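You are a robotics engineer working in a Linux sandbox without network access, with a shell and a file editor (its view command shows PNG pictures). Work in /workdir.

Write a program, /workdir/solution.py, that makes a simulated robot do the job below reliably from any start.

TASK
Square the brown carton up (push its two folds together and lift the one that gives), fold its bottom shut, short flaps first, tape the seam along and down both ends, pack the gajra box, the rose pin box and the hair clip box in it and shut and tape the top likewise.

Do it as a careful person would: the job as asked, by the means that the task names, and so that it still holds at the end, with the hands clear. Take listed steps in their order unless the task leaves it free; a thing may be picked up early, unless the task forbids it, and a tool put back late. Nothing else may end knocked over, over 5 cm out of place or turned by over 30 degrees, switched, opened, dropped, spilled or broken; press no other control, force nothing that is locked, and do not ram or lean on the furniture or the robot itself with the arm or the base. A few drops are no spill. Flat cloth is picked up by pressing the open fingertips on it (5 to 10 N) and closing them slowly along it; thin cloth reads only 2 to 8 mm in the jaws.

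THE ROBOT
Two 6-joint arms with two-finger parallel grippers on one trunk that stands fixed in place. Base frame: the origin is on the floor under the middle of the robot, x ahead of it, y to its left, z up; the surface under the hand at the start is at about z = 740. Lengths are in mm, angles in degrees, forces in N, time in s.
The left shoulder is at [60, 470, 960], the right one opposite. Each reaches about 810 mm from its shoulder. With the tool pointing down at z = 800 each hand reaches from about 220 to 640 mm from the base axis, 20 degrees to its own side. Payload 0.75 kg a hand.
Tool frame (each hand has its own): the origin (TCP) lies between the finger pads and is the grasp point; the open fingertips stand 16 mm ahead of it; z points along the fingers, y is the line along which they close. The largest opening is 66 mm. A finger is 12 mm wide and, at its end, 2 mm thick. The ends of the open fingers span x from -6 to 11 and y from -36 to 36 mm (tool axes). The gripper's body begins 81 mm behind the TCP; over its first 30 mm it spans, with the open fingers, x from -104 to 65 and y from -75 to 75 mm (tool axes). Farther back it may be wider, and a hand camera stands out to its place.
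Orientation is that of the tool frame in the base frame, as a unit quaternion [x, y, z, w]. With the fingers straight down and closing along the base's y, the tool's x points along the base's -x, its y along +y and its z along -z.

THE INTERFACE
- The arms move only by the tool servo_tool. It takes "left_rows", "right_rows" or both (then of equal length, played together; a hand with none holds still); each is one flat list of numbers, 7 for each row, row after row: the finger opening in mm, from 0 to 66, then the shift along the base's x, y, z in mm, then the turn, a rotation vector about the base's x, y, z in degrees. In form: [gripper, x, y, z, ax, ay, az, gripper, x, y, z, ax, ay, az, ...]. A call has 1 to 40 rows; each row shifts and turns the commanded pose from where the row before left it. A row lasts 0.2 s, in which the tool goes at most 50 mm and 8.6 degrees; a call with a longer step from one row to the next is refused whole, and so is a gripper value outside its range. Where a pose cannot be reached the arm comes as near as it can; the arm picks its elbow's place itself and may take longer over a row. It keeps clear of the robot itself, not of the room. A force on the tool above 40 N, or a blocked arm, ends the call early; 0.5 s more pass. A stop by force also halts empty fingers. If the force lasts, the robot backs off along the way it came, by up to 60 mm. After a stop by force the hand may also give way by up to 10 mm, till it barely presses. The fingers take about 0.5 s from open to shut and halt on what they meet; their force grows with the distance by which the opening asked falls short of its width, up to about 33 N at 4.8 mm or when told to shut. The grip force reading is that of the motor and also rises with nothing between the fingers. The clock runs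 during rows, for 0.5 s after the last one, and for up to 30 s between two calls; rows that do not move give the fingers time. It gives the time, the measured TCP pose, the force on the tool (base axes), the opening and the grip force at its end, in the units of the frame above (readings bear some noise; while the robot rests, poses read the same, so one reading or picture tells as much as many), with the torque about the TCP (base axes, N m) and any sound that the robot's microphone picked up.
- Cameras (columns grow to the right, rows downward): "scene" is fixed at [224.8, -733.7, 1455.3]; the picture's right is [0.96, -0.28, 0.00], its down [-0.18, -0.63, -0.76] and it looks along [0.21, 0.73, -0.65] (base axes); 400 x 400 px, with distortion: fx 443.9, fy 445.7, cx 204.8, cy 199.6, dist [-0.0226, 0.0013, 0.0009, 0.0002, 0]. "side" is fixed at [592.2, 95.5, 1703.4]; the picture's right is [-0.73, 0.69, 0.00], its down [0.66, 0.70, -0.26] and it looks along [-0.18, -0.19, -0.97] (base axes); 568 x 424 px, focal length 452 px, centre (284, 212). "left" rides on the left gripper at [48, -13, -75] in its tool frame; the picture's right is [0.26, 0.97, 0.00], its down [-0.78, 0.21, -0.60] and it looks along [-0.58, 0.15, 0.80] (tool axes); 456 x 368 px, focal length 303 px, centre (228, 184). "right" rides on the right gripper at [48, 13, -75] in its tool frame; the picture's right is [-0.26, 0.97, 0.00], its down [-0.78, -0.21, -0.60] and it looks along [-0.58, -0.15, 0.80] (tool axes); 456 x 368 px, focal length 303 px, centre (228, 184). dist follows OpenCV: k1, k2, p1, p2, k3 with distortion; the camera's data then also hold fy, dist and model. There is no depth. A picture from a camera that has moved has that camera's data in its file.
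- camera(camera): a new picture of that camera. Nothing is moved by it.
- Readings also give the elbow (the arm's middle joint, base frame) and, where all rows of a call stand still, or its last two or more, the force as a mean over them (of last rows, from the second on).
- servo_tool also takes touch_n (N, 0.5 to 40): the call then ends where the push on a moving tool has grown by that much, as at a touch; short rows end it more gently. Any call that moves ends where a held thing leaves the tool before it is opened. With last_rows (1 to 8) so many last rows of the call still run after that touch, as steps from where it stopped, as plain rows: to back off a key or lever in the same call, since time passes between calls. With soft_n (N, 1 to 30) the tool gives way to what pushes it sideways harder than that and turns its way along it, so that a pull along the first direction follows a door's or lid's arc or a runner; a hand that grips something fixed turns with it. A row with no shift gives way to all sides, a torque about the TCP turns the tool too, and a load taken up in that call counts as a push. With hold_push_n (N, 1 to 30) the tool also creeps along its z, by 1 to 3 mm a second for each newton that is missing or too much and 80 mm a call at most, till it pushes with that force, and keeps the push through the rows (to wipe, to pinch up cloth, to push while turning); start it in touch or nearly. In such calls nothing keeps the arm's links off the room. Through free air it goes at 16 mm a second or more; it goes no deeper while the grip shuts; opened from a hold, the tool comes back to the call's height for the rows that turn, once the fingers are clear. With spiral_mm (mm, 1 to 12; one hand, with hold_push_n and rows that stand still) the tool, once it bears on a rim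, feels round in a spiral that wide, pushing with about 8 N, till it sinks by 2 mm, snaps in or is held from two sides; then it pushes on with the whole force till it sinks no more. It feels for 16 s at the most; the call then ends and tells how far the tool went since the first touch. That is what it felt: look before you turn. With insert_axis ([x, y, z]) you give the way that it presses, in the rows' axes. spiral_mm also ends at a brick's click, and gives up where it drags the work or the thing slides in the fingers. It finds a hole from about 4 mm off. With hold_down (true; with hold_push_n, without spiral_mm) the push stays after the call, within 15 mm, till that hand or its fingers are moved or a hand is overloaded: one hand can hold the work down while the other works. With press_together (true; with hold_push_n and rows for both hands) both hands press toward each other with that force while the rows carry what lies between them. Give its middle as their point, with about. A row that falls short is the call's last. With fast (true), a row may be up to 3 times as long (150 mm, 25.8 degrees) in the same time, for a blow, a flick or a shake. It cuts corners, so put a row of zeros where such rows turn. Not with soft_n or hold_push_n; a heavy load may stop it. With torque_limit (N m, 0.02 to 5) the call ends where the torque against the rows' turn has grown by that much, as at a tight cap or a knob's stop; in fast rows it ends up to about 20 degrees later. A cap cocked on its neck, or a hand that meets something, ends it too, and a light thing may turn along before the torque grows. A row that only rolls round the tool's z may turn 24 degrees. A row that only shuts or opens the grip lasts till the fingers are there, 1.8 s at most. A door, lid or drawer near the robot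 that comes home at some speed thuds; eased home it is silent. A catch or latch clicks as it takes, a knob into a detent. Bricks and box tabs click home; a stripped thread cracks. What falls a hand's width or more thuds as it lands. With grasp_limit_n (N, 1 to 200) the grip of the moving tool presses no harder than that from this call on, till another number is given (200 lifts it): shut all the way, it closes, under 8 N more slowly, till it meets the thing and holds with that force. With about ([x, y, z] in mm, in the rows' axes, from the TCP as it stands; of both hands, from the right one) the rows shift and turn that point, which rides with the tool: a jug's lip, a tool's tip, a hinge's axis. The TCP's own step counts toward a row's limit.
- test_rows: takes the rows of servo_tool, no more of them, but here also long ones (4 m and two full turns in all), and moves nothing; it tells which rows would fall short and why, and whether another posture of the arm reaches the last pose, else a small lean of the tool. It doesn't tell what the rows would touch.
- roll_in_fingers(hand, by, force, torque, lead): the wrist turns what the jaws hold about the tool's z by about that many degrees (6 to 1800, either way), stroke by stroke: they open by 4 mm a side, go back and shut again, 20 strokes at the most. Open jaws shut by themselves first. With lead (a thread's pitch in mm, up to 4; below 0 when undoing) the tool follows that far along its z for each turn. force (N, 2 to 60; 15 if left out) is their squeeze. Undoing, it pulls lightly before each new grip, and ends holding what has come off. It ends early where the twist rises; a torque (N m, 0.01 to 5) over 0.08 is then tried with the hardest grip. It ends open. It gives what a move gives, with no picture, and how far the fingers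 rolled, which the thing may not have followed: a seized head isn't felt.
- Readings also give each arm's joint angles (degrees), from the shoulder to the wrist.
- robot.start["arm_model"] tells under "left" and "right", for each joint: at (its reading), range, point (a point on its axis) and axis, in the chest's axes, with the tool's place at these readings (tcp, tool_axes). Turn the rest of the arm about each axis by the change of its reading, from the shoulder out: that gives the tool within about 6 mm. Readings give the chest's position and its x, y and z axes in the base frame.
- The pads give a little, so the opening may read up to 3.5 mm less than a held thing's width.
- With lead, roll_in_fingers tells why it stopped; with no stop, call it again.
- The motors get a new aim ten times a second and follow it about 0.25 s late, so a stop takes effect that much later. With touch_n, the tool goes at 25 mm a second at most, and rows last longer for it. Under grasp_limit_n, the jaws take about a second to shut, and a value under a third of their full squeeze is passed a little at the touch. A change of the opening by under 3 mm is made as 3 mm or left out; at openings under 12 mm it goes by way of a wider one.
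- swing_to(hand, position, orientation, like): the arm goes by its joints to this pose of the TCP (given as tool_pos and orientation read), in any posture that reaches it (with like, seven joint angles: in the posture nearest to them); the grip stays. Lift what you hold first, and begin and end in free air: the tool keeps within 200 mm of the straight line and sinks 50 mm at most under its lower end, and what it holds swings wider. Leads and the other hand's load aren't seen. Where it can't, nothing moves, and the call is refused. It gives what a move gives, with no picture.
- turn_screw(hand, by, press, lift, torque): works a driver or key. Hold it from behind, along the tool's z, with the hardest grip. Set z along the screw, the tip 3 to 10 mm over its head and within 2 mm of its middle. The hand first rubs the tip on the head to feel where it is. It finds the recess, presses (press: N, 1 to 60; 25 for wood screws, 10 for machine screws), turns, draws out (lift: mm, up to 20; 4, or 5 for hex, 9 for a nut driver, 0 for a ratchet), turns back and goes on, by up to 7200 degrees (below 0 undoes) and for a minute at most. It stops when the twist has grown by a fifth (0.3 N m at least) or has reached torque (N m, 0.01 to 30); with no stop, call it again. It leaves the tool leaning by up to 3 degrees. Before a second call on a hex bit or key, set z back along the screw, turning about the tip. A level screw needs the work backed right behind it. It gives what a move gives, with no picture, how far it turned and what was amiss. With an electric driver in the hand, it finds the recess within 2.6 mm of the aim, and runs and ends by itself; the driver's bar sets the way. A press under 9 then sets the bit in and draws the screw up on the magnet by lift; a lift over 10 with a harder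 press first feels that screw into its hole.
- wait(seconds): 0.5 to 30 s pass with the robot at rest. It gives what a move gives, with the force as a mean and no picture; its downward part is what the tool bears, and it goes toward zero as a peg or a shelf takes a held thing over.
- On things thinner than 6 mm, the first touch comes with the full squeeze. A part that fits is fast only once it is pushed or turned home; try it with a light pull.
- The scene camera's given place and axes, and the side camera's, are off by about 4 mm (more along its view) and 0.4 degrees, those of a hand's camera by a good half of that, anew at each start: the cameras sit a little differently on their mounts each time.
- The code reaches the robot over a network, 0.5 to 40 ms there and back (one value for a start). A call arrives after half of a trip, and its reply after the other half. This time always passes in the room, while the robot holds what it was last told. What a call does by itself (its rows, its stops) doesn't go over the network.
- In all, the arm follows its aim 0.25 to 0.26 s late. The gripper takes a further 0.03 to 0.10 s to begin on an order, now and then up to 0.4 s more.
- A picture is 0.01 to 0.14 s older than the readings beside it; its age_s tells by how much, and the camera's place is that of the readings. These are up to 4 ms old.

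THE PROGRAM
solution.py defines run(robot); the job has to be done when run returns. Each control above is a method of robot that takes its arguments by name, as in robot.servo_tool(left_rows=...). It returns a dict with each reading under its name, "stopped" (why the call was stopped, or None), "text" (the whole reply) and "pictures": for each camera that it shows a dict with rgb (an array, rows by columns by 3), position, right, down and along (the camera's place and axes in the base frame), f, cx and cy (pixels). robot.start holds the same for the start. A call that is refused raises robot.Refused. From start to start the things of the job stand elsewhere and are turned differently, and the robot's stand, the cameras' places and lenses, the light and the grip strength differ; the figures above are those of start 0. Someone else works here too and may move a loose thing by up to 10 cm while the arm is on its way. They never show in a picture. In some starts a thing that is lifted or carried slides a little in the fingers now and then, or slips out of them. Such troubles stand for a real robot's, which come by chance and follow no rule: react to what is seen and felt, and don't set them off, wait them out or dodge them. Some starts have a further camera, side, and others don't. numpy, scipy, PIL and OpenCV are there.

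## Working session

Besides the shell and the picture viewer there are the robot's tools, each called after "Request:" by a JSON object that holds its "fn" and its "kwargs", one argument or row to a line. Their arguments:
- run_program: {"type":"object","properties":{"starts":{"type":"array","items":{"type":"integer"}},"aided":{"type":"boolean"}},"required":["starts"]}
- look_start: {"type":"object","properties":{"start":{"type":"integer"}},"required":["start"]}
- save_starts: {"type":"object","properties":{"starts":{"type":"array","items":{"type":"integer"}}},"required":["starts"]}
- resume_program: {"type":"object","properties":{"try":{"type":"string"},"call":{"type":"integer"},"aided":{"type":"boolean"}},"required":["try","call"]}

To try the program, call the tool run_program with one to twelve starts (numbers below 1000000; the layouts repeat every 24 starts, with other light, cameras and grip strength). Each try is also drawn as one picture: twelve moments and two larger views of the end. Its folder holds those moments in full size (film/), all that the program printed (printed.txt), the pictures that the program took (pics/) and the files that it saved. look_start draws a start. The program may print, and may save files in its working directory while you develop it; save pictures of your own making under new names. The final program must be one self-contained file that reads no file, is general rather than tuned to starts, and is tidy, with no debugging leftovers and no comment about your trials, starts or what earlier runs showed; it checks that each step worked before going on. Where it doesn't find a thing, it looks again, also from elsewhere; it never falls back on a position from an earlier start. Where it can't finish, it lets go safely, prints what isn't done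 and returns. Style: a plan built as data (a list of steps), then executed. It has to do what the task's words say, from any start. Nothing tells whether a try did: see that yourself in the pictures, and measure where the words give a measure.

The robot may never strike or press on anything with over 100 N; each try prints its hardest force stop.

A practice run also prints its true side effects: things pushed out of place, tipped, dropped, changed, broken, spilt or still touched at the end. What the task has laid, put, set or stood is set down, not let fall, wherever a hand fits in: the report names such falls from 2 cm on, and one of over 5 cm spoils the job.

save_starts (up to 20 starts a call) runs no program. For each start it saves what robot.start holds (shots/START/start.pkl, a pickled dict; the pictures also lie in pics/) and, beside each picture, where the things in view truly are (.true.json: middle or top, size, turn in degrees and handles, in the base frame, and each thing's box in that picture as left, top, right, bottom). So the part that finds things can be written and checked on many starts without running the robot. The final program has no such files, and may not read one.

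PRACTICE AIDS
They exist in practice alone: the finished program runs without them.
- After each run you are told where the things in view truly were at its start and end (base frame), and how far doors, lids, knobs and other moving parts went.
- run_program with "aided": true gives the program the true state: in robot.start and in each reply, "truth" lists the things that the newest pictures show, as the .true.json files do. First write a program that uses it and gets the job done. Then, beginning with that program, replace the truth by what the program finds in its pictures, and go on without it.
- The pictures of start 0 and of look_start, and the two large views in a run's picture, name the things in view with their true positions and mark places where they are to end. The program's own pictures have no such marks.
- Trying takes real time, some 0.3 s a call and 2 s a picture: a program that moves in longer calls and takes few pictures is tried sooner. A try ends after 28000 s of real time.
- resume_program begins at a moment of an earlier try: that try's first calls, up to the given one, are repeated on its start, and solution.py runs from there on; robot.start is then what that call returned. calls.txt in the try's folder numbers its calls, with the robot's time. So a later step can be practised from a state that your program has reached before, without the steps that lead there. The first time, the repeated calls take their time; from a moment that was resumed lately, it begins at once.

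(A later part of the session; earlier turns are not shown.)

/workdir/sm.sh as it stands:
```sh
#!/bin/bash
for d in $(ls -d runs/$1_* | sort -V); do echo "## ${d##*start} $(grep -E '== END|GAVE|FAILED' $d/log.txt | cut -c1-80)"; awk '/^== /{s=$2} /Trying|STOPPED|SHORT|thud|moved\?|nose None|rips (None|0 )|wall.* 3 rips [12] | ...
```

Request:
{"fn": "run_program", "kwargs": {
  "starts": [62,64,69,86,90,91,92,93,94,95,96,97],
  "aided": true
}}

```text
start 62: the program ran to its end; ended at 1500 s after 692 calls; force stops 0; side effects: none; picture: runs/130_start62/film.png
truly, at the start (base frame, mm): brown carton middle [397.0, -129.0, 742.0], turned -90.0 degrees; gajra box middle [297.0, 59.0, 758.0], turned 108.0 degrees; brown carton inside top [358.0, -129.0, 813.0], turned -90.0 degrees; rose pin box middle [520.0, 185.0, 755.0], turned 10.0 degrees; hair clip box middle [429.0, 52.0, 757.0], turned -49.0 degrees; brown carton left bottom flap middle [320.0, -99.0, 748.0], turned to 0.0 degrees (shut 90.0, open 0.0); brown carton front bottom flap middle [316.0, -129.0, 742.0], turned to 0.0 degrees (shut 90.0, open 0.0); brown carton back bottom flap middle [315.0, -269.0, 751.0], turned to 0.0 degrees (shut 90.0, open 0.0); brown carton left wall middle [397.0, -99.0, 748.0], turned to 2.0 degrees (shut 90.0, open 0.0); brown carton back wall middle [396.0, -269.0, 751.0], turned to 178.0 degrees (shut 90.0, open 0.0); brown carton right bottom flap middle [319.0, -299.0, 744.0], turned to -0.0 degrees (shut 90.0, open 0.0); brown carton right wall middle [396.0, -300.0, 744.0], turned to 2.0 degrees (shut 90.0, open 0.0); brown carton left top flap middle [475.0, -100.0, 748.0], turned to 0.0 degrees (shut 90.0, open 0.0); brown carton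 front top flap middle [478.0, -130.0, 742.0], turned to 0.0 degrees (shut 90.0, open 0.0); brown carton back top flap middle [478.0, -270.0, 751.0], turned to 0.0 degrees (shut 90.0, open 0.0); brown carton right top flap middle [473.0, -300.0, 744.0], turned to -0.0 degrees (shut 90.0, open 0.0)
truly, at the end (base frame, mm): brown carton middle [337.0, -81.0, 787.0], turned 163.0 degrees; red tape gun middle [416.0, -470.0, 769.0], turned 14.0 degrees; brown carton front top flap middle [347.0, -47.0, 833.0], turned to 90.3 degrees (shut 90.0, open 0.0); brown carton back top flap middle [367.0, 23.0, 833.0], turned to 90.3 degrees (shut 90.0, open 0.0); brown carton back wall middle [378.0, 57.0, 787.0], turned to 90.4 degrees (shut 90.0, open 0.0); brown carton left top flap middle [421.0, -31.0, 829.0], turned to 90.0 degrees (shut 90.0, open 0.0); silk kerchief middle [413.0, -691.0, 765.0], its own corners [[305.0, -710.0, 804.0], [325.0, -595.0, 740.0], [553.0, -729.0, 741.0], [463.0, -815.0, 776.0]], 27% lying open; brown carton right top flap middle [294.0, 8.0, 829.0], turned to 90.0 degrees (shut 90.0, open 0.0)
truly, parts that move: brown carton left bottom flap turns from 90 (shut) to 0 (open) degrees: 0 at the start, -0.3 to 134.3 on the way, 89.7 at the end; brown carton front bottom flap turns from 90 (shut) to 0 (open) degrees: 0 at the start, 0 to 90.4 on the way, 90 at the end; brown carton back bottom flap turns from 90 (shut) to 0 (open) degrees: 0 at the start, 0 to 90.4 on the way, 90 at the end; brown carton left wall turns from 90 (shut) to 0 (open) degrees: 2 at the start, 2 to 135 on the way, 89.6 at the end; brown carton back wall turns from 90 (shut) to 0 (open) degrees: 178 at the start, 45 to 178 on the way, 90.4 at the end; brown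 carton right bottom flap turns from 90 (shut) to 0 (open) degrees: -0 at the start, -0.3 to 134.3 on the way, 89.7 at the end; brown carton right wall turns from 90 (shut) to 0 (open) degrees: 2 at the start, 2 to 135 on the way, 89.6 at the end; brown carton left top flap turns from 90 (shut) to 0 (open) degrees: 0 at the start, -0.7 to 129.5 on the way, 90 at the end

start 64: the program ran to its end; ended at 1516 s after 672 calls; force stops 0; side effects: none; picture: runs/130_start64/film.png
truly, at the start (base frame, mm): brown carton middle [371.0, -51.0, 742.0], turned -93.0 degrees; gajra box middle [387.0, 113.0, 758.0], turned -167.0 degrees; brown carton inside top [332.0, -49.0, 813.0], turned -93.0 degrees; rose pin box middle [387.0, 213.0, 755.0], turned -17.0 degrees; hair clip box middle [512.0, 115.0, 757.0], turned 71.0 degrees; brown carton back wall middle [365.0, -191.0, 751.0], turned to 178.0 degrees (shut 90.0, open 0.0); brown carton back bottom flap middle [284.0, -187.0, 751.0], turned to 0.0 degrees (shut 90.0, open 0.0); brown carton front bottom flap middle [290.0, -47.0, 742.0], turned to 0.0 degrees (shut 90.0, open 0.0); brown carton left wall middle [373.0, -21.0, 748.0], turned to 2.0 degrees (shut 90.0, open 0.0); brown carton left bottom flap middle [295.0, -17.0, 748.0], turned to 0.0 degrees (shut 90.0, open 0.0); brown carton right bottom flap middle [286.0, -217.0, 744.0], turned to -0.0 degrees (shut 90.0, open 0.0); brown carton right wall middle [363.0, -221.0, 744.0], turned to 2.0 degrees (shut 90.0, open 0.0); brown carton back top flap middle [446.0, -195.0, 751.0], turned to 0.0 degrees (shut 90.0, open 0.0); brown carton front top flap middle [452.0, -55.0, 742.0], turned to 0.0 degrees (shut 90.0, open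 0.0); brown carton left top flap middle [450.0, -25.0, 748.0], turned to 0.0 degrees (shut 90.0, open 0.0); brown carton right top flap middle [441.0, -225.0, 744.0], turned to -0.0 degrees (shut 90.0, open 0.0)
truly, at the end (base frame, mm): brown carton middle [355.0, -93.0, 787.0], turned 161.0 degrees; silk kerchief middle [413.0, -641.0, 765.0], its own corners [[305.0, -660.0, 804.0], [325.0, -545.0, 740.0], [553.0, -679.0, 741.0], [463.0, -765.0, 776.0]], 27% lying open; red tape gun middle [413.0, -400.0, 769.0], turned 15.0 degrees
truly, parts that move: brown carton back wall turns from 90 (shut) to 0 (open) degrees: 178 at the start, 45 to 178 on the way, 90.9 at the end; brown carton back bottom flap turns from 90 (shut) to 0 (open) degrees: 0 at the start, -0.2 to 90.4 on the way, 90 at the end; brown carton front bottom flap turns from 90 (shut) to 0 (open) degrees: 0 at the start, 0 to 90.3 on the way, 90 at the end; brown carton left wall turns from 90 (shut) to 0 (open) degrees: 2 at the start, 2 to 135 on the way, 89.1 at the end; brown carton left bottom flap turns from 90 (shut) to 0 (open) degrees: 0 at the start, -0.5 to 132 on the way, 89.7 at the end; brown carton right bottom flap turns from 90 (shut) to 0 (open) degrees: -0 at the start, -0 to 135.6 on the way, 89.8 at the end; brown carton right wall turns from 90 (shut) to 0 (open) degrees: 2 at the start, 2 to 135 on the way, 89.1 at the end; brown carton back top flap turns from 90 (shut) to 0 (open) degrees: 0 at the start, -111.8 to 90.4 on the way, 90.3 at the end

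start 69: the program ran to its end; ended at 1522 s after 698 calls; force stops 0; side effects: none; picture: runs/130_start69/film.png
truly, at the start (base frame, mm): gajra box middle [314.0, 191.0, 758.0], turned 104.0 degrees; brown carton inside top [394.0, -38.0, 813.0], turned -90.0 degrees; rose pin box middle [456.0, 182.0, 755.0], turned -82.0 degrees; hair clip box middle [554.0, 157.0, 757.0], turned -74.0 degrees; brown carton left bottom flap middle [357.0, -8.0, 748.0], turned to 0.0 degrees (shut 90.0, open 0.0); brown carton front bottom flap middle [353.0, -38.0, 742.0], turned to 0.0 degrees (shut 90.0, open 0.0); brown carton left wall middle [434.0, -9.0, 748.0], turned to 2.0 degrees (shut 90.0, open 0.0); brown carton back bottom flap middle [352.0, -178.0, 751.0], turned to 0.0 degrees (shut 90.0, open 0.0); brown carton back wall middle [433.0, -179.0, 751.0], turned to 178.0 degrees (shut 90.0, open 0.0); brown carton right bottom flap middle [355.0, -208.0, 744.0], turned to -0.0 degrees (shut 90.0, open 0.0); brown carton left top flap middle [511.0, -9.0, 748.0], turned to 0.0 degrees (shut 90.0, open 0.0); brown carton right wall middle [433.0, -209.0, 744.0], turned to 2.0 degrees (shut 90.0, open 0.0); brown carton front top flap middle [515.0, -39.0, 742.0], turned to 0.0 degrees (shut 90.0, open 0.0); brown carton back top flap middle [514.0, -179.0, 751.0], turned to 0.0 degrees (shut 90.0, open 0.0); brown carton right top flap middle [510.0, -209.0, 744.0], turned to -0.0 degrees (shut 90.0, open 0.0); carton leaflet middle [711.0, -65.0, 873.0], turned -90.0 degrees
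truly, at the end (base frame, mm): brown carton middle [358.0, -91.0, 787.0], turned 161.0 degrees; red tape gun middle [521.0, -442.0, 769.0], turned -13.0 degrees; brown carton front top flap middle [370.0, -57.0, 833.0], turned to 90.3 degrees (shut 90.0, open 0.0); silk kerchief middle [463.0, -641.0, 765.0], its own corners [[355.0, -660.0, 804.0], [375.0, -545.0, 740.0], [603.0, -679.0, 741.0], [513.0, -765.0, 776.0]], 27% lying open; brown carton left top flap middle [443.0, -44.0, 829.0], turned to 90.0 degrees (shut 90.0, open 0.0); brown carton back top flap middle [391.0, 12.0, 833.0], turned to 90.3 degrees (shut 90.0, open 0.0); brown carton right top flap middle [318.0, -1.0, 829.0], turned to 90.0 degrees (shut 90.0, open 0.0); brown carton back wall middle [403.0, 46.0, 787.0], turned to 90.8 degrees (shut 90.0, open 0.0)
truly, parts that move: brown carton left bottom flap turns from 90 (shut) to 0 (open) degrees: 0 at the start, 0 to 134.6 on the way, 89.7 at the end; brown carton front bottom flap turns from 90 (shut) to 0 (open) degrees: 0 at the start, -0.1 to 90.4 on the way, 90 at the end; brown carton left wall turns from 90 (shut) to 0 (open) degrees: 2 at the start, 2 to 135 on the way, 89.2 at the end; brown carton back bottom flap turns from 90 (shut) to 0 (open) degrees: 0 at the start, -0.1 to 90.4 on the way, 90 at the end; brown carton back wall turns from 90 (shut) to 0 (open) degrees: 178 at the start, 45 to 178 on the way, 90.8 at the end; brown carton right bottom flap turns from 90 (shut) to 0 (open) degrees: -0 at the start, -0 to 135.1 on the way, 89.7 at the end; brown carton left top flap turns from 90 (shut) to 0 (open) degrees: 0 at the start, 0 to 129.5 on the way, 90 at the end; brown carton right wall turns from 90 (shut) to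 0 (open) degrees: 2 at the start, 2 to 135 on the way, 89.2 at the end

start 86: the program ran to its end; ended at 1419 s after 607 calls; force stops 0; side effects: none; picture: runs/130_start86/film.png
truly, at the start (base frame, mm): brown carton middle [397.0, -129.0, 742.0], turned -90.0 degrees; gajra box middle [297.0, 59.0, 758.0], turned 108.0 degrees; brown carton inside top [358.0, -129.0, 813.0], turned -90.0 degrees; rose pin box middle [520.0, 185.0, 755.0], turned 10.0 degrees; hair clip box middle [429.0, 52.0, 757.0], turned -49.0 degrees; brown carton back wall middle [396.0, -269.0, 751.0], turned to 178.0 degrees (shut 90.0, open 0.0); brown carton back bottom flap middle [315.0, -269.0, 751.0], turned to 0.0 degrees (shut 90.0, open 0.0); brown carton front bottom flap middle [316.0, -129.0, 742.0], turned to 0.0 degrees (shut 90.0, open 0.0); brown carton back top flap middle [478.0, -270.0, 751.0], turned to 0.0 degrees (shut 90.0, open 0.0); brown carton left wall middle [397.0, -99.0, 748.0], turned to 2.0 degrees (shut 90.0, open 0.0); brown carton left bottom flap middle [320.0, -99.0, 748.0], turned to 0.0 degrees (shut 90.0, open 0.0); brown carton front top flap middle [478.0, -130.0, 742.0], turned to 0.0 degrees (shut 90.0, open 0.0); brown carton left top flap middle [475.0, -100.0, 748.0], turned to 0.0 degrees (shut 90.0, open 0.0); carton leaflet middle [630.0, -96.0, 873.0], turned -85.0 degrees; red tape gun middle [416.0, -469.0, 769.0], turned 14.0 degrees
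truly, at the end (base frame, mm): brown carton middle [340.0, -84.0, 787.0], turned 163.0 degrees; silk kerchief middle [413.0, -691.0, 765.0], its own corners [[305.0, -710.0, 804.0], [325.0, -595.0, 740.0], [553.0, -729.0, 741.0], [463.0, -815.0, 776.0]], 27% lying open; red tape gun middle [424.0, -467.0, 769.0], turned 16.0 degrees; brown carton back top flap middle [370.0, 20.0, 833.0], turned to 90.3 degrees (shut 90.0, open 0.0); brown carton back wall middle [381.0, 54.0, 787.0], turned to 90.8 degrees (shut 90.0, open 0.0); brown carton right top flap middle [297.0, 5.0, 829.0], turned to 90.0 degrees (shut 90.0, open 0.0)
truly, parts that move: brown carton back wall turns from 90 (shut) to 0 (open) degrees: 178 at the start, 45 to 178 on the way, 90.8 at the end; brown carton back bottom flap turns from 90 (shut) to 0 (open) degrees: 0 at the start, -0.2 to 90.4 on the way, 90 at the end; brown carton front bottom flap turns from 90 (shut) to 0 (open) degrees: 0 at the start, 0 to 90.4 on the way, 90.1 at the end; brown carton back top flap turns from 90 (shut) to 0 (open) degrees: 0 at the start, -114.4 to 90.3 on the way, 90.3 at the end; brown carton left wall turns from 90 (shut) to 0 (open) degrees: 2 at the start, 2 to 135 on the way, 89.2 at the end; brown carton left bottom flap turns from 90 (shut) to 0 (open) degrees: 0 at the start, -0.4 to 134.8 on the way, 89.7 at the end; brown carton front top flap turns from 90 (shut) to 0 (open) degrees: 0 at the start, -0.4 to 90.3 on the way, 90.2 at the end; brown carton left top flap turns from 90 (shut) to 0 (open) degrees: 0 at the start, 0 to 129 on the way, 90 at the end

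start 90: the program ran to its end; ended at 2202 s after 1012 calls; force stops 1, the hardest at 40 N; side effects: none; picture: runs/130_start90/film.png
truly, at the start (base frame, mm): gajra box middle [373.0, 154.0, 758.0], turned -72.0 degrees; brown carton inside top [418.0, -46.0, 813.0], turned -114.0 degrees; rose pin box middle [463.0, 136.0, 755.0], turned -87.0 degrees; hair clip box middle [629.0, 153.0, 757.0], turned -4.0 degrees; brown carton back bottom flap middle [323.0, -158.0, 751.0], turned to 0.0 degrees (shut 90.0, open 0.0); brown carton right bottom flap middle [314.0, -187.0, 744.0], turned to -0.0 degrees (shut 90.0, open 0.0); brown carton front bottom flap middle [379.0, -30.0, 742.0], turned to 0.0 degrees (shut 90.0, open 0.0); brown carton back wall middle [397.0, -191.0, 751.0], turned to 178.0 degrees (shut 90.0, open 0.0); brown carton left bottom flap middle [395.0, -4.0, 748.0], turned to 0.0 degrees (shut 90.0, open 0.0); brown carton right wall middle [385.0, -218.0, 744.0], turned to 2.0 degrees (shut 90.0, open 0.0); brown carton left wall middle [466.0, -35.0, 748.0], turned to 2.0 degrees (shut 90.0, open 0.0); brown carton back top flap middle [472.0, -223.0, 751.0], turned to 0.0 degrees (shut 90.0, open 0.0); brown carton right top flap middle [456.0, -249.0, 744.0], turned to -0.0 degrees (shut 90.0, open 0.0); brown carton front top flap middle [528.0, -95.0, 742.0], turned to 0.0 degrees (shut 90.0, open 0.0); brown carton left top flap middle [537.0, -66.0, 748.0], turned to 0.0 degrees (shut 90.0, open 0.0)
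truly, at the end (base frame, mm): brown carton middle [358.0, -81.0, 787.0], turned 162.0 degrees; red tape gun middle [540.0, -479.0, 769.0], turned 7.0 degrees; brown carton front top flap middle [369.0, -47.0, 833.0], turned to 90.3 degrees (shut 90.0, open 0.0); brown carton back top flap middle [391.0, 22.0, 833.0], turned to 90.3 degrees (shut 90.0, open 0.0); brown carton left top flap middle [443.0, -33.0, 829.0], turned to 90.0 degrees (shut 90.0, open 0.0); brown carton back wall middle [402.0, 56.0, 787.0], turned to 90.5 degrees (shut 90.0, open 0.0); brown carton right top flap middle [317.0, 9.0, 829.0], turned to 90.0 degrees (shut 90.0, open 0.0)
truly, parts that move: brown carton back bottom flap turns from 90 (shut) to 0 (open) degrees: 0 at the start, -0.9 to 90.4 on the way, 90 at the end; brown carton right bottom flap turns from 90 (shut) to 0 (open) degrees: -0 at the start, -0.1 to 135.9 on the way, 89.7 at the end; brown carton front bottom flap turns from 90 (shut) to 0 (open) degrees: 0 at the start, -0.3 to 90.3 on the way, 90 at the end; brown carton back wall turns from 90 (shut) to 0 (open) degrees: 178 at the start, 45 to 178 on the way, 90.5 at the end; brown carton left bottom flap turns from 90 (shut) to 0 (open) degrees: 0 at the start, 0 to 135.2 on the way, 89.7 at the end; brown carton right wall turns from 90 (shut) to 0 (open) degrees: 2 at the start, 2 to 135 on the way, 89.5 at the end; brown carton left wall turns from 90 (shut) to 0 (open) degrees: 2 at the start, 2 to 135 on the way, 89.5 at the end; brown carton back top flap turns from 90 (shut) to 0 (open) degrees: 0 at the start, -107 to 90.3 on the way, 90.3 at the end

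start 91: the program ran to its end; ended at 1447 s after 629 calls; force stops 1, the hardest at 40 N; side effects: none; picture: runs/130_start91/film.png
truly, at the start (base frame, mm): gajra box middle [352.0, 137.0, 758.0], turned 131.0 degrees; brown carton inside top [316.0, -83.0, 813.0], turned -73.0 degrees; rose pin box middle [525.0, 14.0, 755.0], turned 72.0 degrees; hair clip box middle [478.0, 164.0, 757.0], turned -63.0 degrees; brown carton left wall middle [346.0, -43.0, 748.0], turned to 2.0 degrees (shut 90.0, open 0.0); brown carton left bottom flap middle [272.0, -65.0, 748.0], turned to 0.0 degrees (shut 90.0, open 0.0); brown carton front bottom flap middle [276.0, -95.0, 742.0], turned to 0.0 degrees (shut 90.0, open 0.0); brown carton back wall middle [395.0, -206.0, 751.0], turned to 178.0 degrees (shut 90.0, open 0.0); brown carton back bottom flap middle [317.0, -229.0, 751.0], turned to 0.0 degrees (shut 90.0, open 0.0); brown carton left top flap middle [420.0, -21.0, 748.0], turned to 0.0 degrees (shut 90.0, open 0.0); brown carton front top flap middle [432.0, -48.0, 742.0], turned to 0.0 degrees (shut 90.0, open 0.0); brown carton right wall middle [404.0, -235.0, 744.0], turned to 2.0 degrees (shut 90.0, open 0.0); brown carton right bottom flap middle [329.0, -257.0, 744.0], turned to -0.0 degrees (shut 90.0, open 0.0); brown carton back top flap middle [473.0, -182.0, 751.0], turned to 0.0 degrees (shut 90.0, open 0.0); carton leaflet middle [684.0, -123.0, 873.0], turned -90.0 degrees; red tape gun middle [534.0, -429.0, 769.0], turned 0.0 degrees
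truly, at the end (base frame, mm): brown carton middle [370.0, -95.0, 787.0], turned 165.0 degrees; silk kerchief middle [463.0, -641.0, 765.0], its own corners [[355.0, -660.0, 804.0], [375.0, -545.0, 740.0], [603.0, -679.0, 741.0], [513.0, -765.0, 776.0]], 27% lying open
truly, parts that move: brown carton left wall turns from 90 (shut) to 0 (open) degrees: 2 at the start, 2 to 135 on the way, 88.7 at the end; brown carton left bottom flap turns from 90 (shut) to 0 (open) degrees: 0 at the start, -0.2 to 136.3 on the way, 89.7 at the end; brown carton front bottom flap turns from 90 (shut) to 0 (open) degrees: 0 at the start, -0.6 to 90.4 on the way, 90 at the end; brown carton back wall turns from 90 (shut) to 0 (open) degrees: 178 at the start, 45 to 178 on the way, 91.3 at the end; brown carton back bottom flap turns from 90 (shut) to 0 (open) degrees: 0 at the start, -1 to 90.4 on the way, 90 at the end; brown carton left top flap turns from 90 (shut) to 0 (open) degrees: 0 at the start, 0 to 129.3 on the way, 90 at the end; brown carton front top flap turns from 90 (shut) to 0 (open) degrees: 0 at the start, -0.8 to 90.3 on the way, 90.2 at the end; brown carton right wall turns from 90 (shut) to 0 (open) degrees: 2 at the start, 2 to 135 on the way, 88.7 at the end

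start 92: the program ran to its end; ended at 2192 s after 1033 calls; force stops 2, the hardest at 52 N; side effects: none; picture: runs/130_start92/film.png
truly, at the start (base frame, mm): gajra box middle [375.0, 122.0, 758.0], turned -160.0 degrees; brown carton inside top [402.0, -78.0, 813.0], turned -100.0 degrees; rose pin box middle [509.0, 154.0, 755.0], turned 79.0 degrees; hair clip box middle [652.0, 188.0, 757.0], turned 35.0 degrees; brown carton left bottom flap middle [370.0, -42.0, 748.0], turned to 0.0 degrees (shut 90.0, open 0.0); brown carton front bottom flap middle [361.0, -71.0, 742.0], turned to 0.0 degrees (shut 90.0, open 0.0); brown carton back bottom flap middle [335.0, -208.0, 751.0], turned to 0.0 degrees (shut 90.0, open 0.0); brown carton left wall middle [446.0, -56.0, 748.0], turned to 2.0 degrees (shut 90.0, open 0.0); brown carton right bottom flap middle [334.0, -238.0, 744.0], turned to -0.0 degrees (shut 90.0, open 0.0); brown carton back wall middle [415.0, -223.0, 751.0], turned to 178.0 degrees (shut 90.0, open 0.0); brown carton left top flap middle [523.0, -70.0, 748.0], turned to 0.0 degrees (shut 90.0, open 0.0); brown carton right wall middle [410.0, -253.0, 744.0], turned to 2.0 degrees (shut 90.0, open 0.0); brown carton front top flap middle [521.0, -100.0, 742.0], turned to 0.0 degrees (shut 90.0, open 0.0); brown carton back top flap middle [495.0, -238.0, 751.0], turned to 0.0 degrees (shut 90.0, open 0.0)
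truly, at the end (base frame, mm): brown carton middle [347.0, -79.0, 787.0], turned 160.0 degrees; red tape gun middle [450.0, -411.0, 769.0], turned 16.0 degrees; brown carton front top flap middle [359.0, -46.0, 833.0], turned to 90.2 degrees (shut 90.0, open 0.0); silk kerchief middle [463.0, -641.0, 765.0], its own corners [[355.0, -660.0, 804.0], [375.0, -545.0, 740.0], [603.0, -679.0, 741.0], [513.0, -765.0, 776.0]], 27% lying open; brown carton back top flap middle [383.0, 23.0, 833.0], turned to 90.3 degrees (shut 90.0, open 0.0); brown carton right top flap middle [309.0, 11.0, 829.0], turned to 90.0 degrees (shut 90.0, open 0.0); brown carton left top flap middle [433.0, -34.0, 829.0], turned to 90.0 degrees (shut 90.0, open 0.0); brown carton back wall middle [395.0, 56.0, 787.0], turned to 90.6 degrees (shut 90.0, open 0.0)
truly, parts that move: brown carton left bottom flap turns from 90 (shut) to 0 (open) degrees: 0 at the start, -0.4 to 130.6 on the way, 89.7 at the end; brown carton front bottom flap turns from 90 (shut) to 0 (open) degrees: 0 at the start, -0.3 to 90.4 on the way, 90 at the end; brown carton back bottom flap turns from 90 (shut) to 0 (open) degrees: 0 at the start, 0 to 90.4 on the way, 90 at the end; brown carton left wall turns from 90 (shut) to 0 (open) degrees: 2 at the start, 2 to 135 on the way, 89.4 at the end; brown carton right bottom flap turns from 90 (shut) to 0 (open) degrees: -0 at the start, -0 to 133.1 on the way, 89.7 at the end; brown carton back wall turns from 90 (shut) to 0 (open) degrees: 178 at the start, 45 to 178 on the way, 90.6 at the end; brown carton left top flap turns from 90 (shut) to 0 (open) degrees: 0 at the start, 0 to 129.3 on the way, 90 at the end; brown carton right wall turns from 90 (shut) to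 0 (open) degrees: 2 at the start, 2 to 135 on the way, 89.4 at the end

start 93: the program ran to its end; ended at 1944 s after 895 calls; force stops 0; side effects: none; picture: runs/130_start93/film.png
truly, at the start (base frame, mm): brown carton middle [434.0, -39.0, 742.0], turned -90.0 degrees; gajra box middle [314.0, 191.0, 758.0], turned 104.0 degrees; brown carton inside top [394.0, -38.0, 813.0], turned -90.0 degrees; rose pin box middle [456.0, 182.0, 755.0], turned -82.0 degrees; hair clip box middle [554.0, 157.0, 757.0], turned -74.0 degrees; brown carton back bottom flap middle [352.0, -178.0, 751.0], turned to 0.0 degrees (shut 90.0, open 0.0); brown carton front bottom flap middle [353.0, -38.0, 742.0], turned to 0.0 degrees (shut 90.0, open 0.0); brown carton left bottom flap middle [357.0, -8.0, 748.0], turned to 0.0 degrees (shut 90.0, open 0.0); brown carton back wall middle [433.0, -179.0, 751.0], turned to 178.0 degrees (shut 90.0, open 0.0); brown carton left wall middle [434.0, -9.0, 748.0], turned to 2.0 degrees (shut 90.0, open 0.0); brown carton back top flap middle [514.0, -179.0, 751.0], turned to 0.0 degrees (shut 90.0, open 0.0); brown carton front top flap middle [515.0, -39.0, 742.0], turned to 0.0 degrees (shut 90.0, open 0.0); brown carton left top flap middle [511.0, -9.0, 748.0], turned to 0.0 degrees (shut 90.0, open 0.0); carton leaflet middle [711.0, -65.0, 873.0], turned -90.0 degrees
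truly, at the end (base frame, mm): brown carton middle [352.0, -84.0, 787.0], turned 160.0 degrees; red tape gun middle [532.0, -447.0, 769.0], turned -11.0 degrees; brown carton front top flap middle [364.0, -50.0, 833.0], turned to 90.2 degrees (shut 90.0, open 0.0); silk kerchief middle [463.0, -641.0, 765.0], its own corners [[355.0, -660.0, 803.0], [375.0, -545.0, 740.0], [603.0, -679.0, 741.0], [513.0, -765.0, 776.0]], 27% lying open; brown carton left top flap middle [437.0, -39.0, 829.0], turned to 90.0 degrees (shut 90.0, open 0.0)
truly, parts that move: brown carton back bottom flap turns from 90 (shut) to 0 (open) degrees: 0 at the start, -0.1 to 90.4 on the way, 90 at the end; brown carton front bottom flap turns from 90 (shut) to 0 (open) degrees: 0 at the start, -0.1 to 90.4 on the way, 90 at the end; brown carton left bottom flap turns from 90 (shut) to 0 (open) degrees: 0 at the start, 0 to 136.1 on the way, 89.7 at the end; brown carton back wall turns from 90 (shut) to 0 (open) degrees: 178 at the start, 45 to 178 on the way, 91.6 at the end; brown carton left wall turns from 90 (shut) to 0 (open) degrees: 2 at the start, 2 to 135 on the way, 88.4 at the end; brown carton back top flap turns from 90 (shut) to 0 (open) degrees: 0 at the start, -113.9 to 90.3 on the way, 90.3 at the end; brown carton front top flap turns from 90 (shut) to 0 (open) degrees: 0 at the start, -4.6 to 90.3 on the way, 90.2 at the end; brown carton left top flap turns from 90 (shut) to 0 (open) degrees: 0 at the start, 0 to 129.3 on the way, 90 at the end

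start 94: the program ran to its end; ended at 1355 s after 605 calls; force stops 0; side effects: none; picture: runs/130_start94/film.png
truly, at the start (base frame, mm): gajra box middle [305.0, 95.0, 758.0], turned -77.0 degrees; brown carton inside top [427.0, -109.0, 813.0], turned -105.0 degrees; rose pin box middle [610.0, 108.0, 755.0], turned -94.0 degrees; hair clip box middle [431.0, 88.0, 757.0], turned 60.0 degrees; brown carton back bottom flap middle [351.0, -233.0, 751.0], turned to 0.0 degrees (shut 90.0, open 0.0); brown carton right bottom flap middle [347.0, -263.0, 744.0], turned to -0.0 degrees (shut 90.0, open 0.0); brown carton front bottom flap middle [387.0, -98.0, 742.0], turned to 0.0 degrees (shut 90.0, open 0.0); brown carton left bottom flap middle [398.0, -70.0, 748.0], turned to 0.0 degrees (shut 90.0, open 0.0); brown carton back wall middle [429.0, -254.0, 751.0], turned to 178.0 degrees (shut 90.0, open 0.0); brown carton right wall middle [421.0, -284.0, 744.0], turned to 2.0 degrees (shut 90.0, open 0.0); brown carton left wall middle [473.0, -90.0, 748.0], turned to 2.0 degrees (shut 90.0, open 0.0); brown carton back top flap middle [508.0, -275.0, 751.0], turned to 0.0 degrees (shut 90.0, open 0.0); brown carton right top flap middle [496.0, -303.0, 744.0], turned to -0.0 degrees (shut 90.0, open 0.0); brown carton front top flap middle [544.0, -140.0, 742.0], turned to 0.0 degrees (shut 90.0, open 0.0); brown carton left top flap middle [548.0, -110.0, 748.0], turned to 0.0 degrees (shut 90.0, open 0.0); red tape gun middle [412.0, -491.0, 769.0], turned 8.0 degrees
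truly, at the end (base frame, mm): brown carton middle [352.0, -93.0, 787.0], turned 163.0 degrees; red tape gun middle [436.0, -491.0, 769.0], turned 8.0 degrees; brown carton front top flap middle [363.0, -59.0, 833.0], turned to 90.2 degrees (shut 90.0, open 0.0); brown carton left top flap middle [436.0, -44.0, 829.0], turned to 90.0 degrees (shut 90.0, open 0.0); silk kerchief middle [413.0, -691.0, 765.0], its own corners [[305.0, -710.0, 804.0], [325.0, -595.0, 740.0], [553.0, -729.0, 741.0], [463.0, -815.0, 776.0]], 27% lying open; brown carton right top flap middle [310.0, -4.0, 829.0], turned to 90.0 degrees (shut 90.0, open 0.0)
truly, parts that move: brown carton back bottom flap turns from 90 (shut) to 0 (open) degrees: 0 at the start, -1.2 to 90.4 on the way, 90 at the end; brown carton right bottom flap turns from 90 (shut) to 0 (open) degrees: -0 at the start, -0 to 137.7 on the way, 89.7 at the end; brown carton front bottom flap turns from 90 (shut) to 0 (open) degrees: 0 at the start, -0.2 to 90.4 on the way, 90 at the end; brown carton left bottom flap turns from 90 (shut) to 0 (open) degrees: 0 at the start, 0 to 132.9 on the way, 89.7 at the end; brown carton back wall turns from 90 (shut) to 0 (open) degrees: 178 at the start, 45 to 178 on the way, 90.8 at the end; brown carton right wall turns from 90 (shut) to 0 (open) degrees: 2 at the start, 2 to 135 on the way, 89.2 at the end; brown carton left wall turns from 90 (shut) to 0 (open) degrees: 2 at the start, 2 to 135 on the way, 89.2 at the end; brown carton back top flap turns from 90 (shut) to 0 (open) degrees: 0 at the start, -111.2 to 90.4 on the way, 90.3 at the end

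start 95: the program ran to its end; ended at 1753 s after 793 calls; force stops 0; side effects: none; picture: runs/130_start95/film.png
truly, at the start (base frame, mm): gajra box middle [343.0, 145.0, 758.0], turned 130.0 degrees; brown carton inside top [430.0, -57.0, 813.0], turned -102.0 degrees; rose pin box middle [463.0, 200.0, 755.0], turned -84.0 degrees; hair clip box middle [646.0, 166.0, 757.0], turned 138.0 degrees; brown carton back bottom flap middle [359.0, -185.0, 751.0], turned to 0.0 degrees (shut 90.0, open 0.0); brown carton right bottom flap middle [357.0, -216.0, 744.0], turned to -0.0 degrees (shut 90.0, open 0.0); brown carton back wall middle [439.0, -202.0, 751.0], turned to 178.0 degrees (shut 90.0, open 0.0); brown carton front bottom flap middle [389.0, -49.0, 742.0], turned to 0.0 degrees (shut 90.0, open 0.0); brown carton left bottom flap middle [399.0, -20.0, 748.0], turned to 0.0 degrees (shut 90.0, open 0.0); brown carton right wall middle [433.0, -232.0, 744.0], turned to 2.0 degrees (shut 90.0, open 0.0); brown carton left wall middle [475.0, -36.0, 748.0], turned to 2.0 degrees (shut 90.0, open 0.0); brown carton back top flap middle [518.0, -220.0, 751.0], turned to 0.0 degrees (shut 90.0, open 0.0); brown carton right top flap middle [508.0, -248.0, 744.0], turned to -0.0 degrees (shut 90.0, open 0.0); brown carton front top flap middle [548.0, -83.0, 742.0], turned to 0.0 degrees (shut 90.0, open 0.0); brown carton left top flap middle [550.0, -53.0, 748.0], turned to 0.0 degrees (shut 90.0, open 0.0); red tape gun middle [447.0, -449.0, 769.0], turned -1.0 degrees
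truly, at the end (base frame, mm): brown carton middle [351.0, -86.0, 787.0], turned 161.0 degrees; silk kerchief middle [463.0, -641.0, 765.0], its own corners [[355.0, -660.0, 804.0], [375.0, -545.0, 740.0], [603.0, -679.0, 741.0], [513.0, -765.0, 776.0]], 27% lying open; red tape gun middle [453.0, -460.0, 769.0], turned -13.0 degrees; brown carton back top flap middle [383.0, 18.0, 833.0], turned to 90.3 degrees (shut 90.0, open 0.0); brown carton back wall middle [394.0, 51.0, 787.0], turned to 91.7 degrees (shut 90.0, open 0.0); brown carton right top flap middle [310.0, 5.0, 829.0], turned to 90.0 degrees (shut 90.0, open 0.0)
truly, parts that move: brown carton back bottom flap turns from 90 (shut) to 0 (open) degrees: 0 at the start, -0.7 to 90.4 on the way, 90 at the end; brown carton right bottom flap turns from 90 (shut) to 0 (open) degrees: -0 at the start, -0 to 131.8 on the way, 89.7 at the end; brown carton back wall turns from 90 (shut) to 0 (open) degrees: 178 at the start, 45 to 178 on the way, 91.7 at the end; brown carton front bottom flap turns from 90 (shut) to 0 (open) degrees: 0 at the start, -0.5 to 90.4 on the way, 90 at the end; brown carton left bottom flap turns from 90 (shut) to 0 (open) degrees: 0 at the start, -0.2 to 136.2 on the way, 89.7 at the end; brown carton right wall turns from 90 (shut) to 0 (open) degrees: 2 at the start, 2 to 135 on the way, 88.3 at the end; brown carton left wall turns from 90 (shut) to 0 (open) degrees: 2 at the start, 2 to 135 on the way, 88.3 at the end; brown carton back top flap turns from 90 (shut) to 0 (open) degrees: 0 at the start, -115 to 90.4 on the way, 90.3 at the end

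start 96: the program ran to its end; ended at 1710 s after 772 calls; force stops 0; side effects: none; picture: runs/130_start96/film.png
truly, at the start (base frame, mm): gajra box middle [310.0, 107.0, 758.0], turned 60.0 degrees; brown carton inside top [397.0, -149.0, 813.0], turned -125.0 degrees; rose pin box middle [439.0, 51.0, 755.0], turned -34.0 degrees; hair clip box middle [628.0, 142.0, 757.0], turned -115.0 degrees; brown carton back bottom flap middle [283.0, -240.0, 751.0], turned to 0.0 degrees (shut 90.0, open 0.0); brown carton front bottom flap middle [363.0, -125.0, 742.0], turned to 0.0 degrees (shut 90.0, open 0.0); brown carton left bottom flap middle [384.0, -103.0, 748.0], turned to 0.0 degrees (shut 90.0, open 0.0); brown carton back wall middle [349.0, -286.0, 751.0], turned to 178.0 degrees (shut 90.0, open 0.0); brown carton left wall middle [447.0, -147.0, 748.0], turned to 2.0 degrees (shut 90.0, open 0.0); brown carton left top flap middle [510.0, -192.0, 748.0], turned to 0.0 degrees (shut 90.0, open 0.0); brown carton back top flap middle [416.0, -333.0, 751.0], turned to 0.0 degrees (shut 90.0, open 0.0); brown carton front top flap middle [496.0, -219.0, 742.0], turned to 0.0 degrees (shut 90.0, open 0.0); red tape gun middle [416.0, -457.0, 769.0], turned 11.0 degrees; carton leaflet middle [695.0, -189.0, 873.0], turned -91.0 degrees
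truly, at the end (base frame, mm): brown carton middle [349.0, -83.0, 787.0], turned 163.0 degrees; silk kerchief middle [413.0, -691.0, 765.0], its own corners [[305.0, -710.0, 804.0], [325.0, -595.0, 740.0], [553.0, -729.0, 741.0], [463.0, -815.0, 776.0]], 27% lying open; red tape gun middle [446.0, -466.0, 769.0], turned 9.0 degrees
truly, parts that move: brown carton back bottom flap turns from 90 (shut) to 0 (open) degrees: 0 at the start, -0.8 to 90.4 on the way, 90 at the end; brown carton front bottom flap turns from 90 (shut) to 0 (open) degrees: 0 at the start, 0 to 90.4 on the way, 90 at the end; brown carton left bottom flap turns from 90 (shut) to 0 (open) degrees: 0 at the start, -0.3 to 138.6 on the way, 89.7 at the end; brown carton back wall turns from 90 (shut) to 0 (open) degrees: 178 at the start, 45 to 178 on the way, 90.4 at the end; brown carton left wall turns from 90 (shut) to 0 (open) degrees: 2 at the start, 2 to 135 on the way, 89.6 at the end; brown carton left top flap turns from 90 (shut) to 0 (open) degrees: 0 at the start, 0 to 129.2 on the way, 90 at the end; brown carton back top flap turns from 90 (shut) to 0 (open) degrees: 0 at the start, -114.4 to 90.3 on the way, 90.3 at the end; brown carton front top flap turns from 90 (shut) to 0 (open) degrees: 0 at the start, -5.6 to 90.3 on the way, 90.2 at the end

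start 97: the program ran to its end; ended at 1485 s after 654 calls; force stops 0; side effects: none; picture: runs/130_start97/film.png
truly, at the start (base frame, mm): gajra box middle [331.0, 94.0, 758.0], turned -88.0 degrees; brown carton inside top [360.0, -128.0, 813.0], turned -96.0 degrees; rose pin box middle [476.0, 47.0, 755.0], turned -46.0 degrees; hair clip box middle [611.0, 98.0, 757.0], turned 100.0 degrees; brown carton back wall middle [385.0, -271.0, 751.0], turned to 178.0 degrees (shut 90.0, open 0.0); brown carton back bottom flap middle [304.0, -263.0, 751.0], turned to 0.0 degrees (shut 90.0, open 0.0); brown carton right wall middle [382.0, -301.0, 744.0], turned to 2.0 degrees (shut 90.0, open 0.0); brown carton right bottom flap middle [305.0, -293.0, 744.0], turned to -0.0 degrees (shut 90.0, open 0.0); brown carton front bottom flap middle [318.0, -124.0, 742.0], turned to 0.0 degrees (shut 90.0, open 0.0); brown carton left wall middle [402.0, -102.0, 748.0], turned to 2.0 degrees (shut 90.0, open 0.0); brown carton left bottom flap middle [325.0, -94.0, 748.0], turned to 0.0 degrees (shut 90.0, open 0.0); brown carton back top flap middle [466.0, -280.0, 751.0], turned to 0.0 degrees (shut 90.0, open 0.0); brown carton right top flap middle [459.0, -309.0, 744.0], turned to -0.0 degrees (shut 90.0, open 0.0); brown carton front top flap middle [480.0, -140.0, 742.0], turned to 0.0 degrees (shut 90.0, open 0.0); brown carton left top flap middle [479.0, -110.0, 748.0], turned to 0.0 degrees (shut 90.0, open 0.0); red tape gun middle [471.0, -481.0, 769.0], turned 2.0 degrees
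truly, at the end (base frame, mm): brown carton middle [358.0, -92.0, 787.0], turned 161.0 degrees; silk kerchief middle [463.0, -741.0, 765.0], its own corners [[355.0, -760.0, 804.0], [375.0, -645.0, 740.0], [603.0, -779.0, 741.0], [513.0, -865.0, 776.0]], 27% lying open; red tape gun middle [487.0, -479.0, 769.0], turned 7.0 degrees; brown carton back top flap middle [392.0, 10.0, 833.0], turned to 90.3 degrees (shut 90.0, open 0.0); brown carton back wall middle [404.0, 44.0, 787.0], turned to 90.6 degrees (shut 90.0, open 0.0); brown carton right top flap middle [319.0, -2.0, 829.0], turned to 90.0 degrees (shut 90.0, open 0.0)
truly, parts that move: brown carton back wall turns from 90 (shut) to 0 (open) degrees: 178 at the start, 45 to 178 on the way, 90.6 at the end; brown carton back bottom flap turns from 90 (shut) to 0 (open) degrees: 0 at the start, -0.7 to 90.4 on the way, 90 at the end; brown carton right wall turns from 90 (shut) to 0 (open) degrees: 2 at the start, 2 to 135 on the way, 89.4 at the end; brown carton right bottom flap turns from 90 (shut) to 0 (open) degrees: -0 at the start, -0 to 135.5 on the way, 89.7 at the end; brown carton front bottom flap turns from 90 (shut) to 0 (open) degrees: 0 at the start, 0 to 90.4 on the way, 90 at the end; brown carton left wall turns from 90 (shut) to 0 (open) degrees: 2 at the start, 2 to 135 on the way, 89.4 at the end; brown carton left bottom flap turns from 90 (shut) to 0 (open) degrees: 0 at the start, -0.2 to 133 on the way, 89.7 at the end; brown carton back top flap turns from 90 (shut) to 0 (open) degrees: 0 at the start, -117.7 to 90.4 on the way, 90.3 at the end
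```

```bash
cd /workdir && cp -r src bak/s130 && ./sm.sh 130 14
```

```text
## 62 == END [1500|692] T 358,-12,164 sh90 f90,90,90,90
10: Trying to shut and tape the bottom: the flap has jammed.
14: roll_wall 1 -9 3 rips 0 S g28
14: roll_top 66 88 32 rips 0 g22
21: STOPPED stopped in row 6 (right hand): the held thing left the tool
21: Trying to pack the gajra box: stopped in row 6 (right hand): the held thing left the tool.
## 64 == END [1516|672] T 379,-23,163 sh91 f90,90,90,90
32: roll_wall -1 -9 3 rips 0 g22
## 69 == END [1522|698] T 380,-22,163 sh91 f90,90,90,90
15: STOPPED stopped in row 4 (right hand): the held thing left the tool
15: Trying to shut and tape the bottom: stopped in row 4 (right hand): the held thing left the tool.
31: STOPPED stopped in row 25 (right hand): the held thing left the tool
31: Trying to shut and tape the top: stopped in row 25 (right hand): the held thing left the tool.
## 86 == END [1419|607] T 360,-15,164 sh91 f90,90,90,90
## 90 == END [2202|1012] T 380,-12,162 sh90 f90,90,90,90
3: STOPPED stopped in row 6 (left hand): the held thing left the tool
3: Trying to square the carton up: stopped in row 6 (left hand): the held thing left the tool.
14: roll_wall -1 -9 3 rips 2 RRS g23
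14: roll_wall 1 -9 3 rips None RS g22
14: roll_wall 1 -17 3 rips 0 S g26
14: roll_top 66 88 6 rips 0 g21
14: roll_top 66 88 20 rips 0 g21
14: roll_top 66 88 -6 rips 0 g21
14: roll_top 66 88 32 rips 0 g21
14: roll_top 66 88 -20 rips 0 g21
14: Trying to shut and tape the bottom: the tape does not stick to the seam.
14: HEARD thud
14: STOPPED stopped in row 21 (right hand): the held thing left the tool
14: The right hand did not get clear: stopped in row 21 (right hand): the held thing left the tool.
## 91 == END [1447|629] T 390,-24,166 sh91 f90,90,90,90
13: STOPPED stopped in row 1 (right hand): the force on the tool passed its limit at 40 N 
## 92 == END [2192|1033] T 371,-12,161 sh91 f90,90,90,90
14: roll_wall -1 -9 3 rips 2 RRS g23
14: roll_wall 1 -9 3 rips 2 SRR g27
14: roll_top 66 88 34 rips 0 g22
14: roll_wall 1 -4 3 rips None S g22
14: roll_top 66 88 22 rips 0 g22
14: roll_wall 1 -12 3 rips None S g22
14: roll_wall 1 -20 3 rips 0 S g26
14: Trying to shut and tape the bottom: the tape does not stick to the wall.
13: STOPPED stopped in row 8 (right hand): the force on the tool passed its limit at 52 N 
13: Trying to shut and tape the bottom: stopped in row 8 (right hand): the force on the tool passed its limit at 52 N 
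13: STOPPED stopped in row 8 (right hand): the force on the tool passed its limit at 44 N 
13: Trying to shut and tape the bottom: stopped in row 8 (right hand): the force on the tool passed its limit at 44 N 
14: roll_wall 1 -9 3 rips None g22
32: Trying to shut and tape the top: the gun has slipped or caught on the carton.
## 93 == END [1944|895] T 378,-15,161 sh92 f90,90,90,90
14: roll_wall -1 -9 3 rips 2 RRS g23
14: roll_top -66 -88 -20 rips 0 g22
14: roll_top -66 -88 -34 rips 0 g22
14: Trying to shut and tape the bottom: the tape does not stick to the seam.
14: STOPPED stopped in row 5 (right hand): the held thing left the tool
14: The right hand did not get clear: stopped in row 5 (right hand): the held thing left the tool.
14: roll_top -66 -88 -20 rips 0 g22
14: roll_top -66 -88 -34 rips 0 g22
14: Trying to shut and tape the bottom: the tape does not stick to the seam.
23: STOPPED stopped in row 6 (right hand): the held thing left the tool
23: Trying to pack the hair clip box: stopped in row 6 (right hand): the held thing left the tool.
32: Trying to shut and tape the top: the gun has slipped or caught on the carton.
## 94 == END [1355|605] T 375,-22,164 sh91 f90,90,90,90
## 95 == END [1753|793] T 372,-18,162 sh92 f90,90,90,90
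25: moved? Carton share 0.79 area 56093 d 8
32: roll_wall 1 -9 3 rips 2 RR g23
32: roll_top 66 88 34 rips 0 g22
32: roll_wall 1 -4 3 rips 1 R g23
32: roll_wall 1 -4 3 rips 2 RR g22
32: roll_top 66 88 68 rips 0 g22
32: roll_wall 1 1 3 rips None S g22
32: Trying to shut and tape the top: the tape does not stick to the wall.
## 96 == END [1710|772] T 372,-12,164 sh90 f90,90,90,90
14: roll_wall 1 -9 3 rips None R g22
14: roll_wall 1 -17 3 rips None g22
14: roll_wall 1 -25 3 rips 2 RR g23
14: roll_top 66 88 1 rips 0 g22
14: roll_top 66 88 14 rips 0 g22
14: roll_top 66 88 27 rips 0 g22
14: roll_wall 1 -20 3 rips 1 R g23
14: Trying to shut and tape the bottom: the tape does not stick to the wall.
## 97 == END [1485|654] T 381,-24,162 sh91 f90,90,90,90
32: roll_wall 1 -9 3 rips 2 RRSRR g23
```

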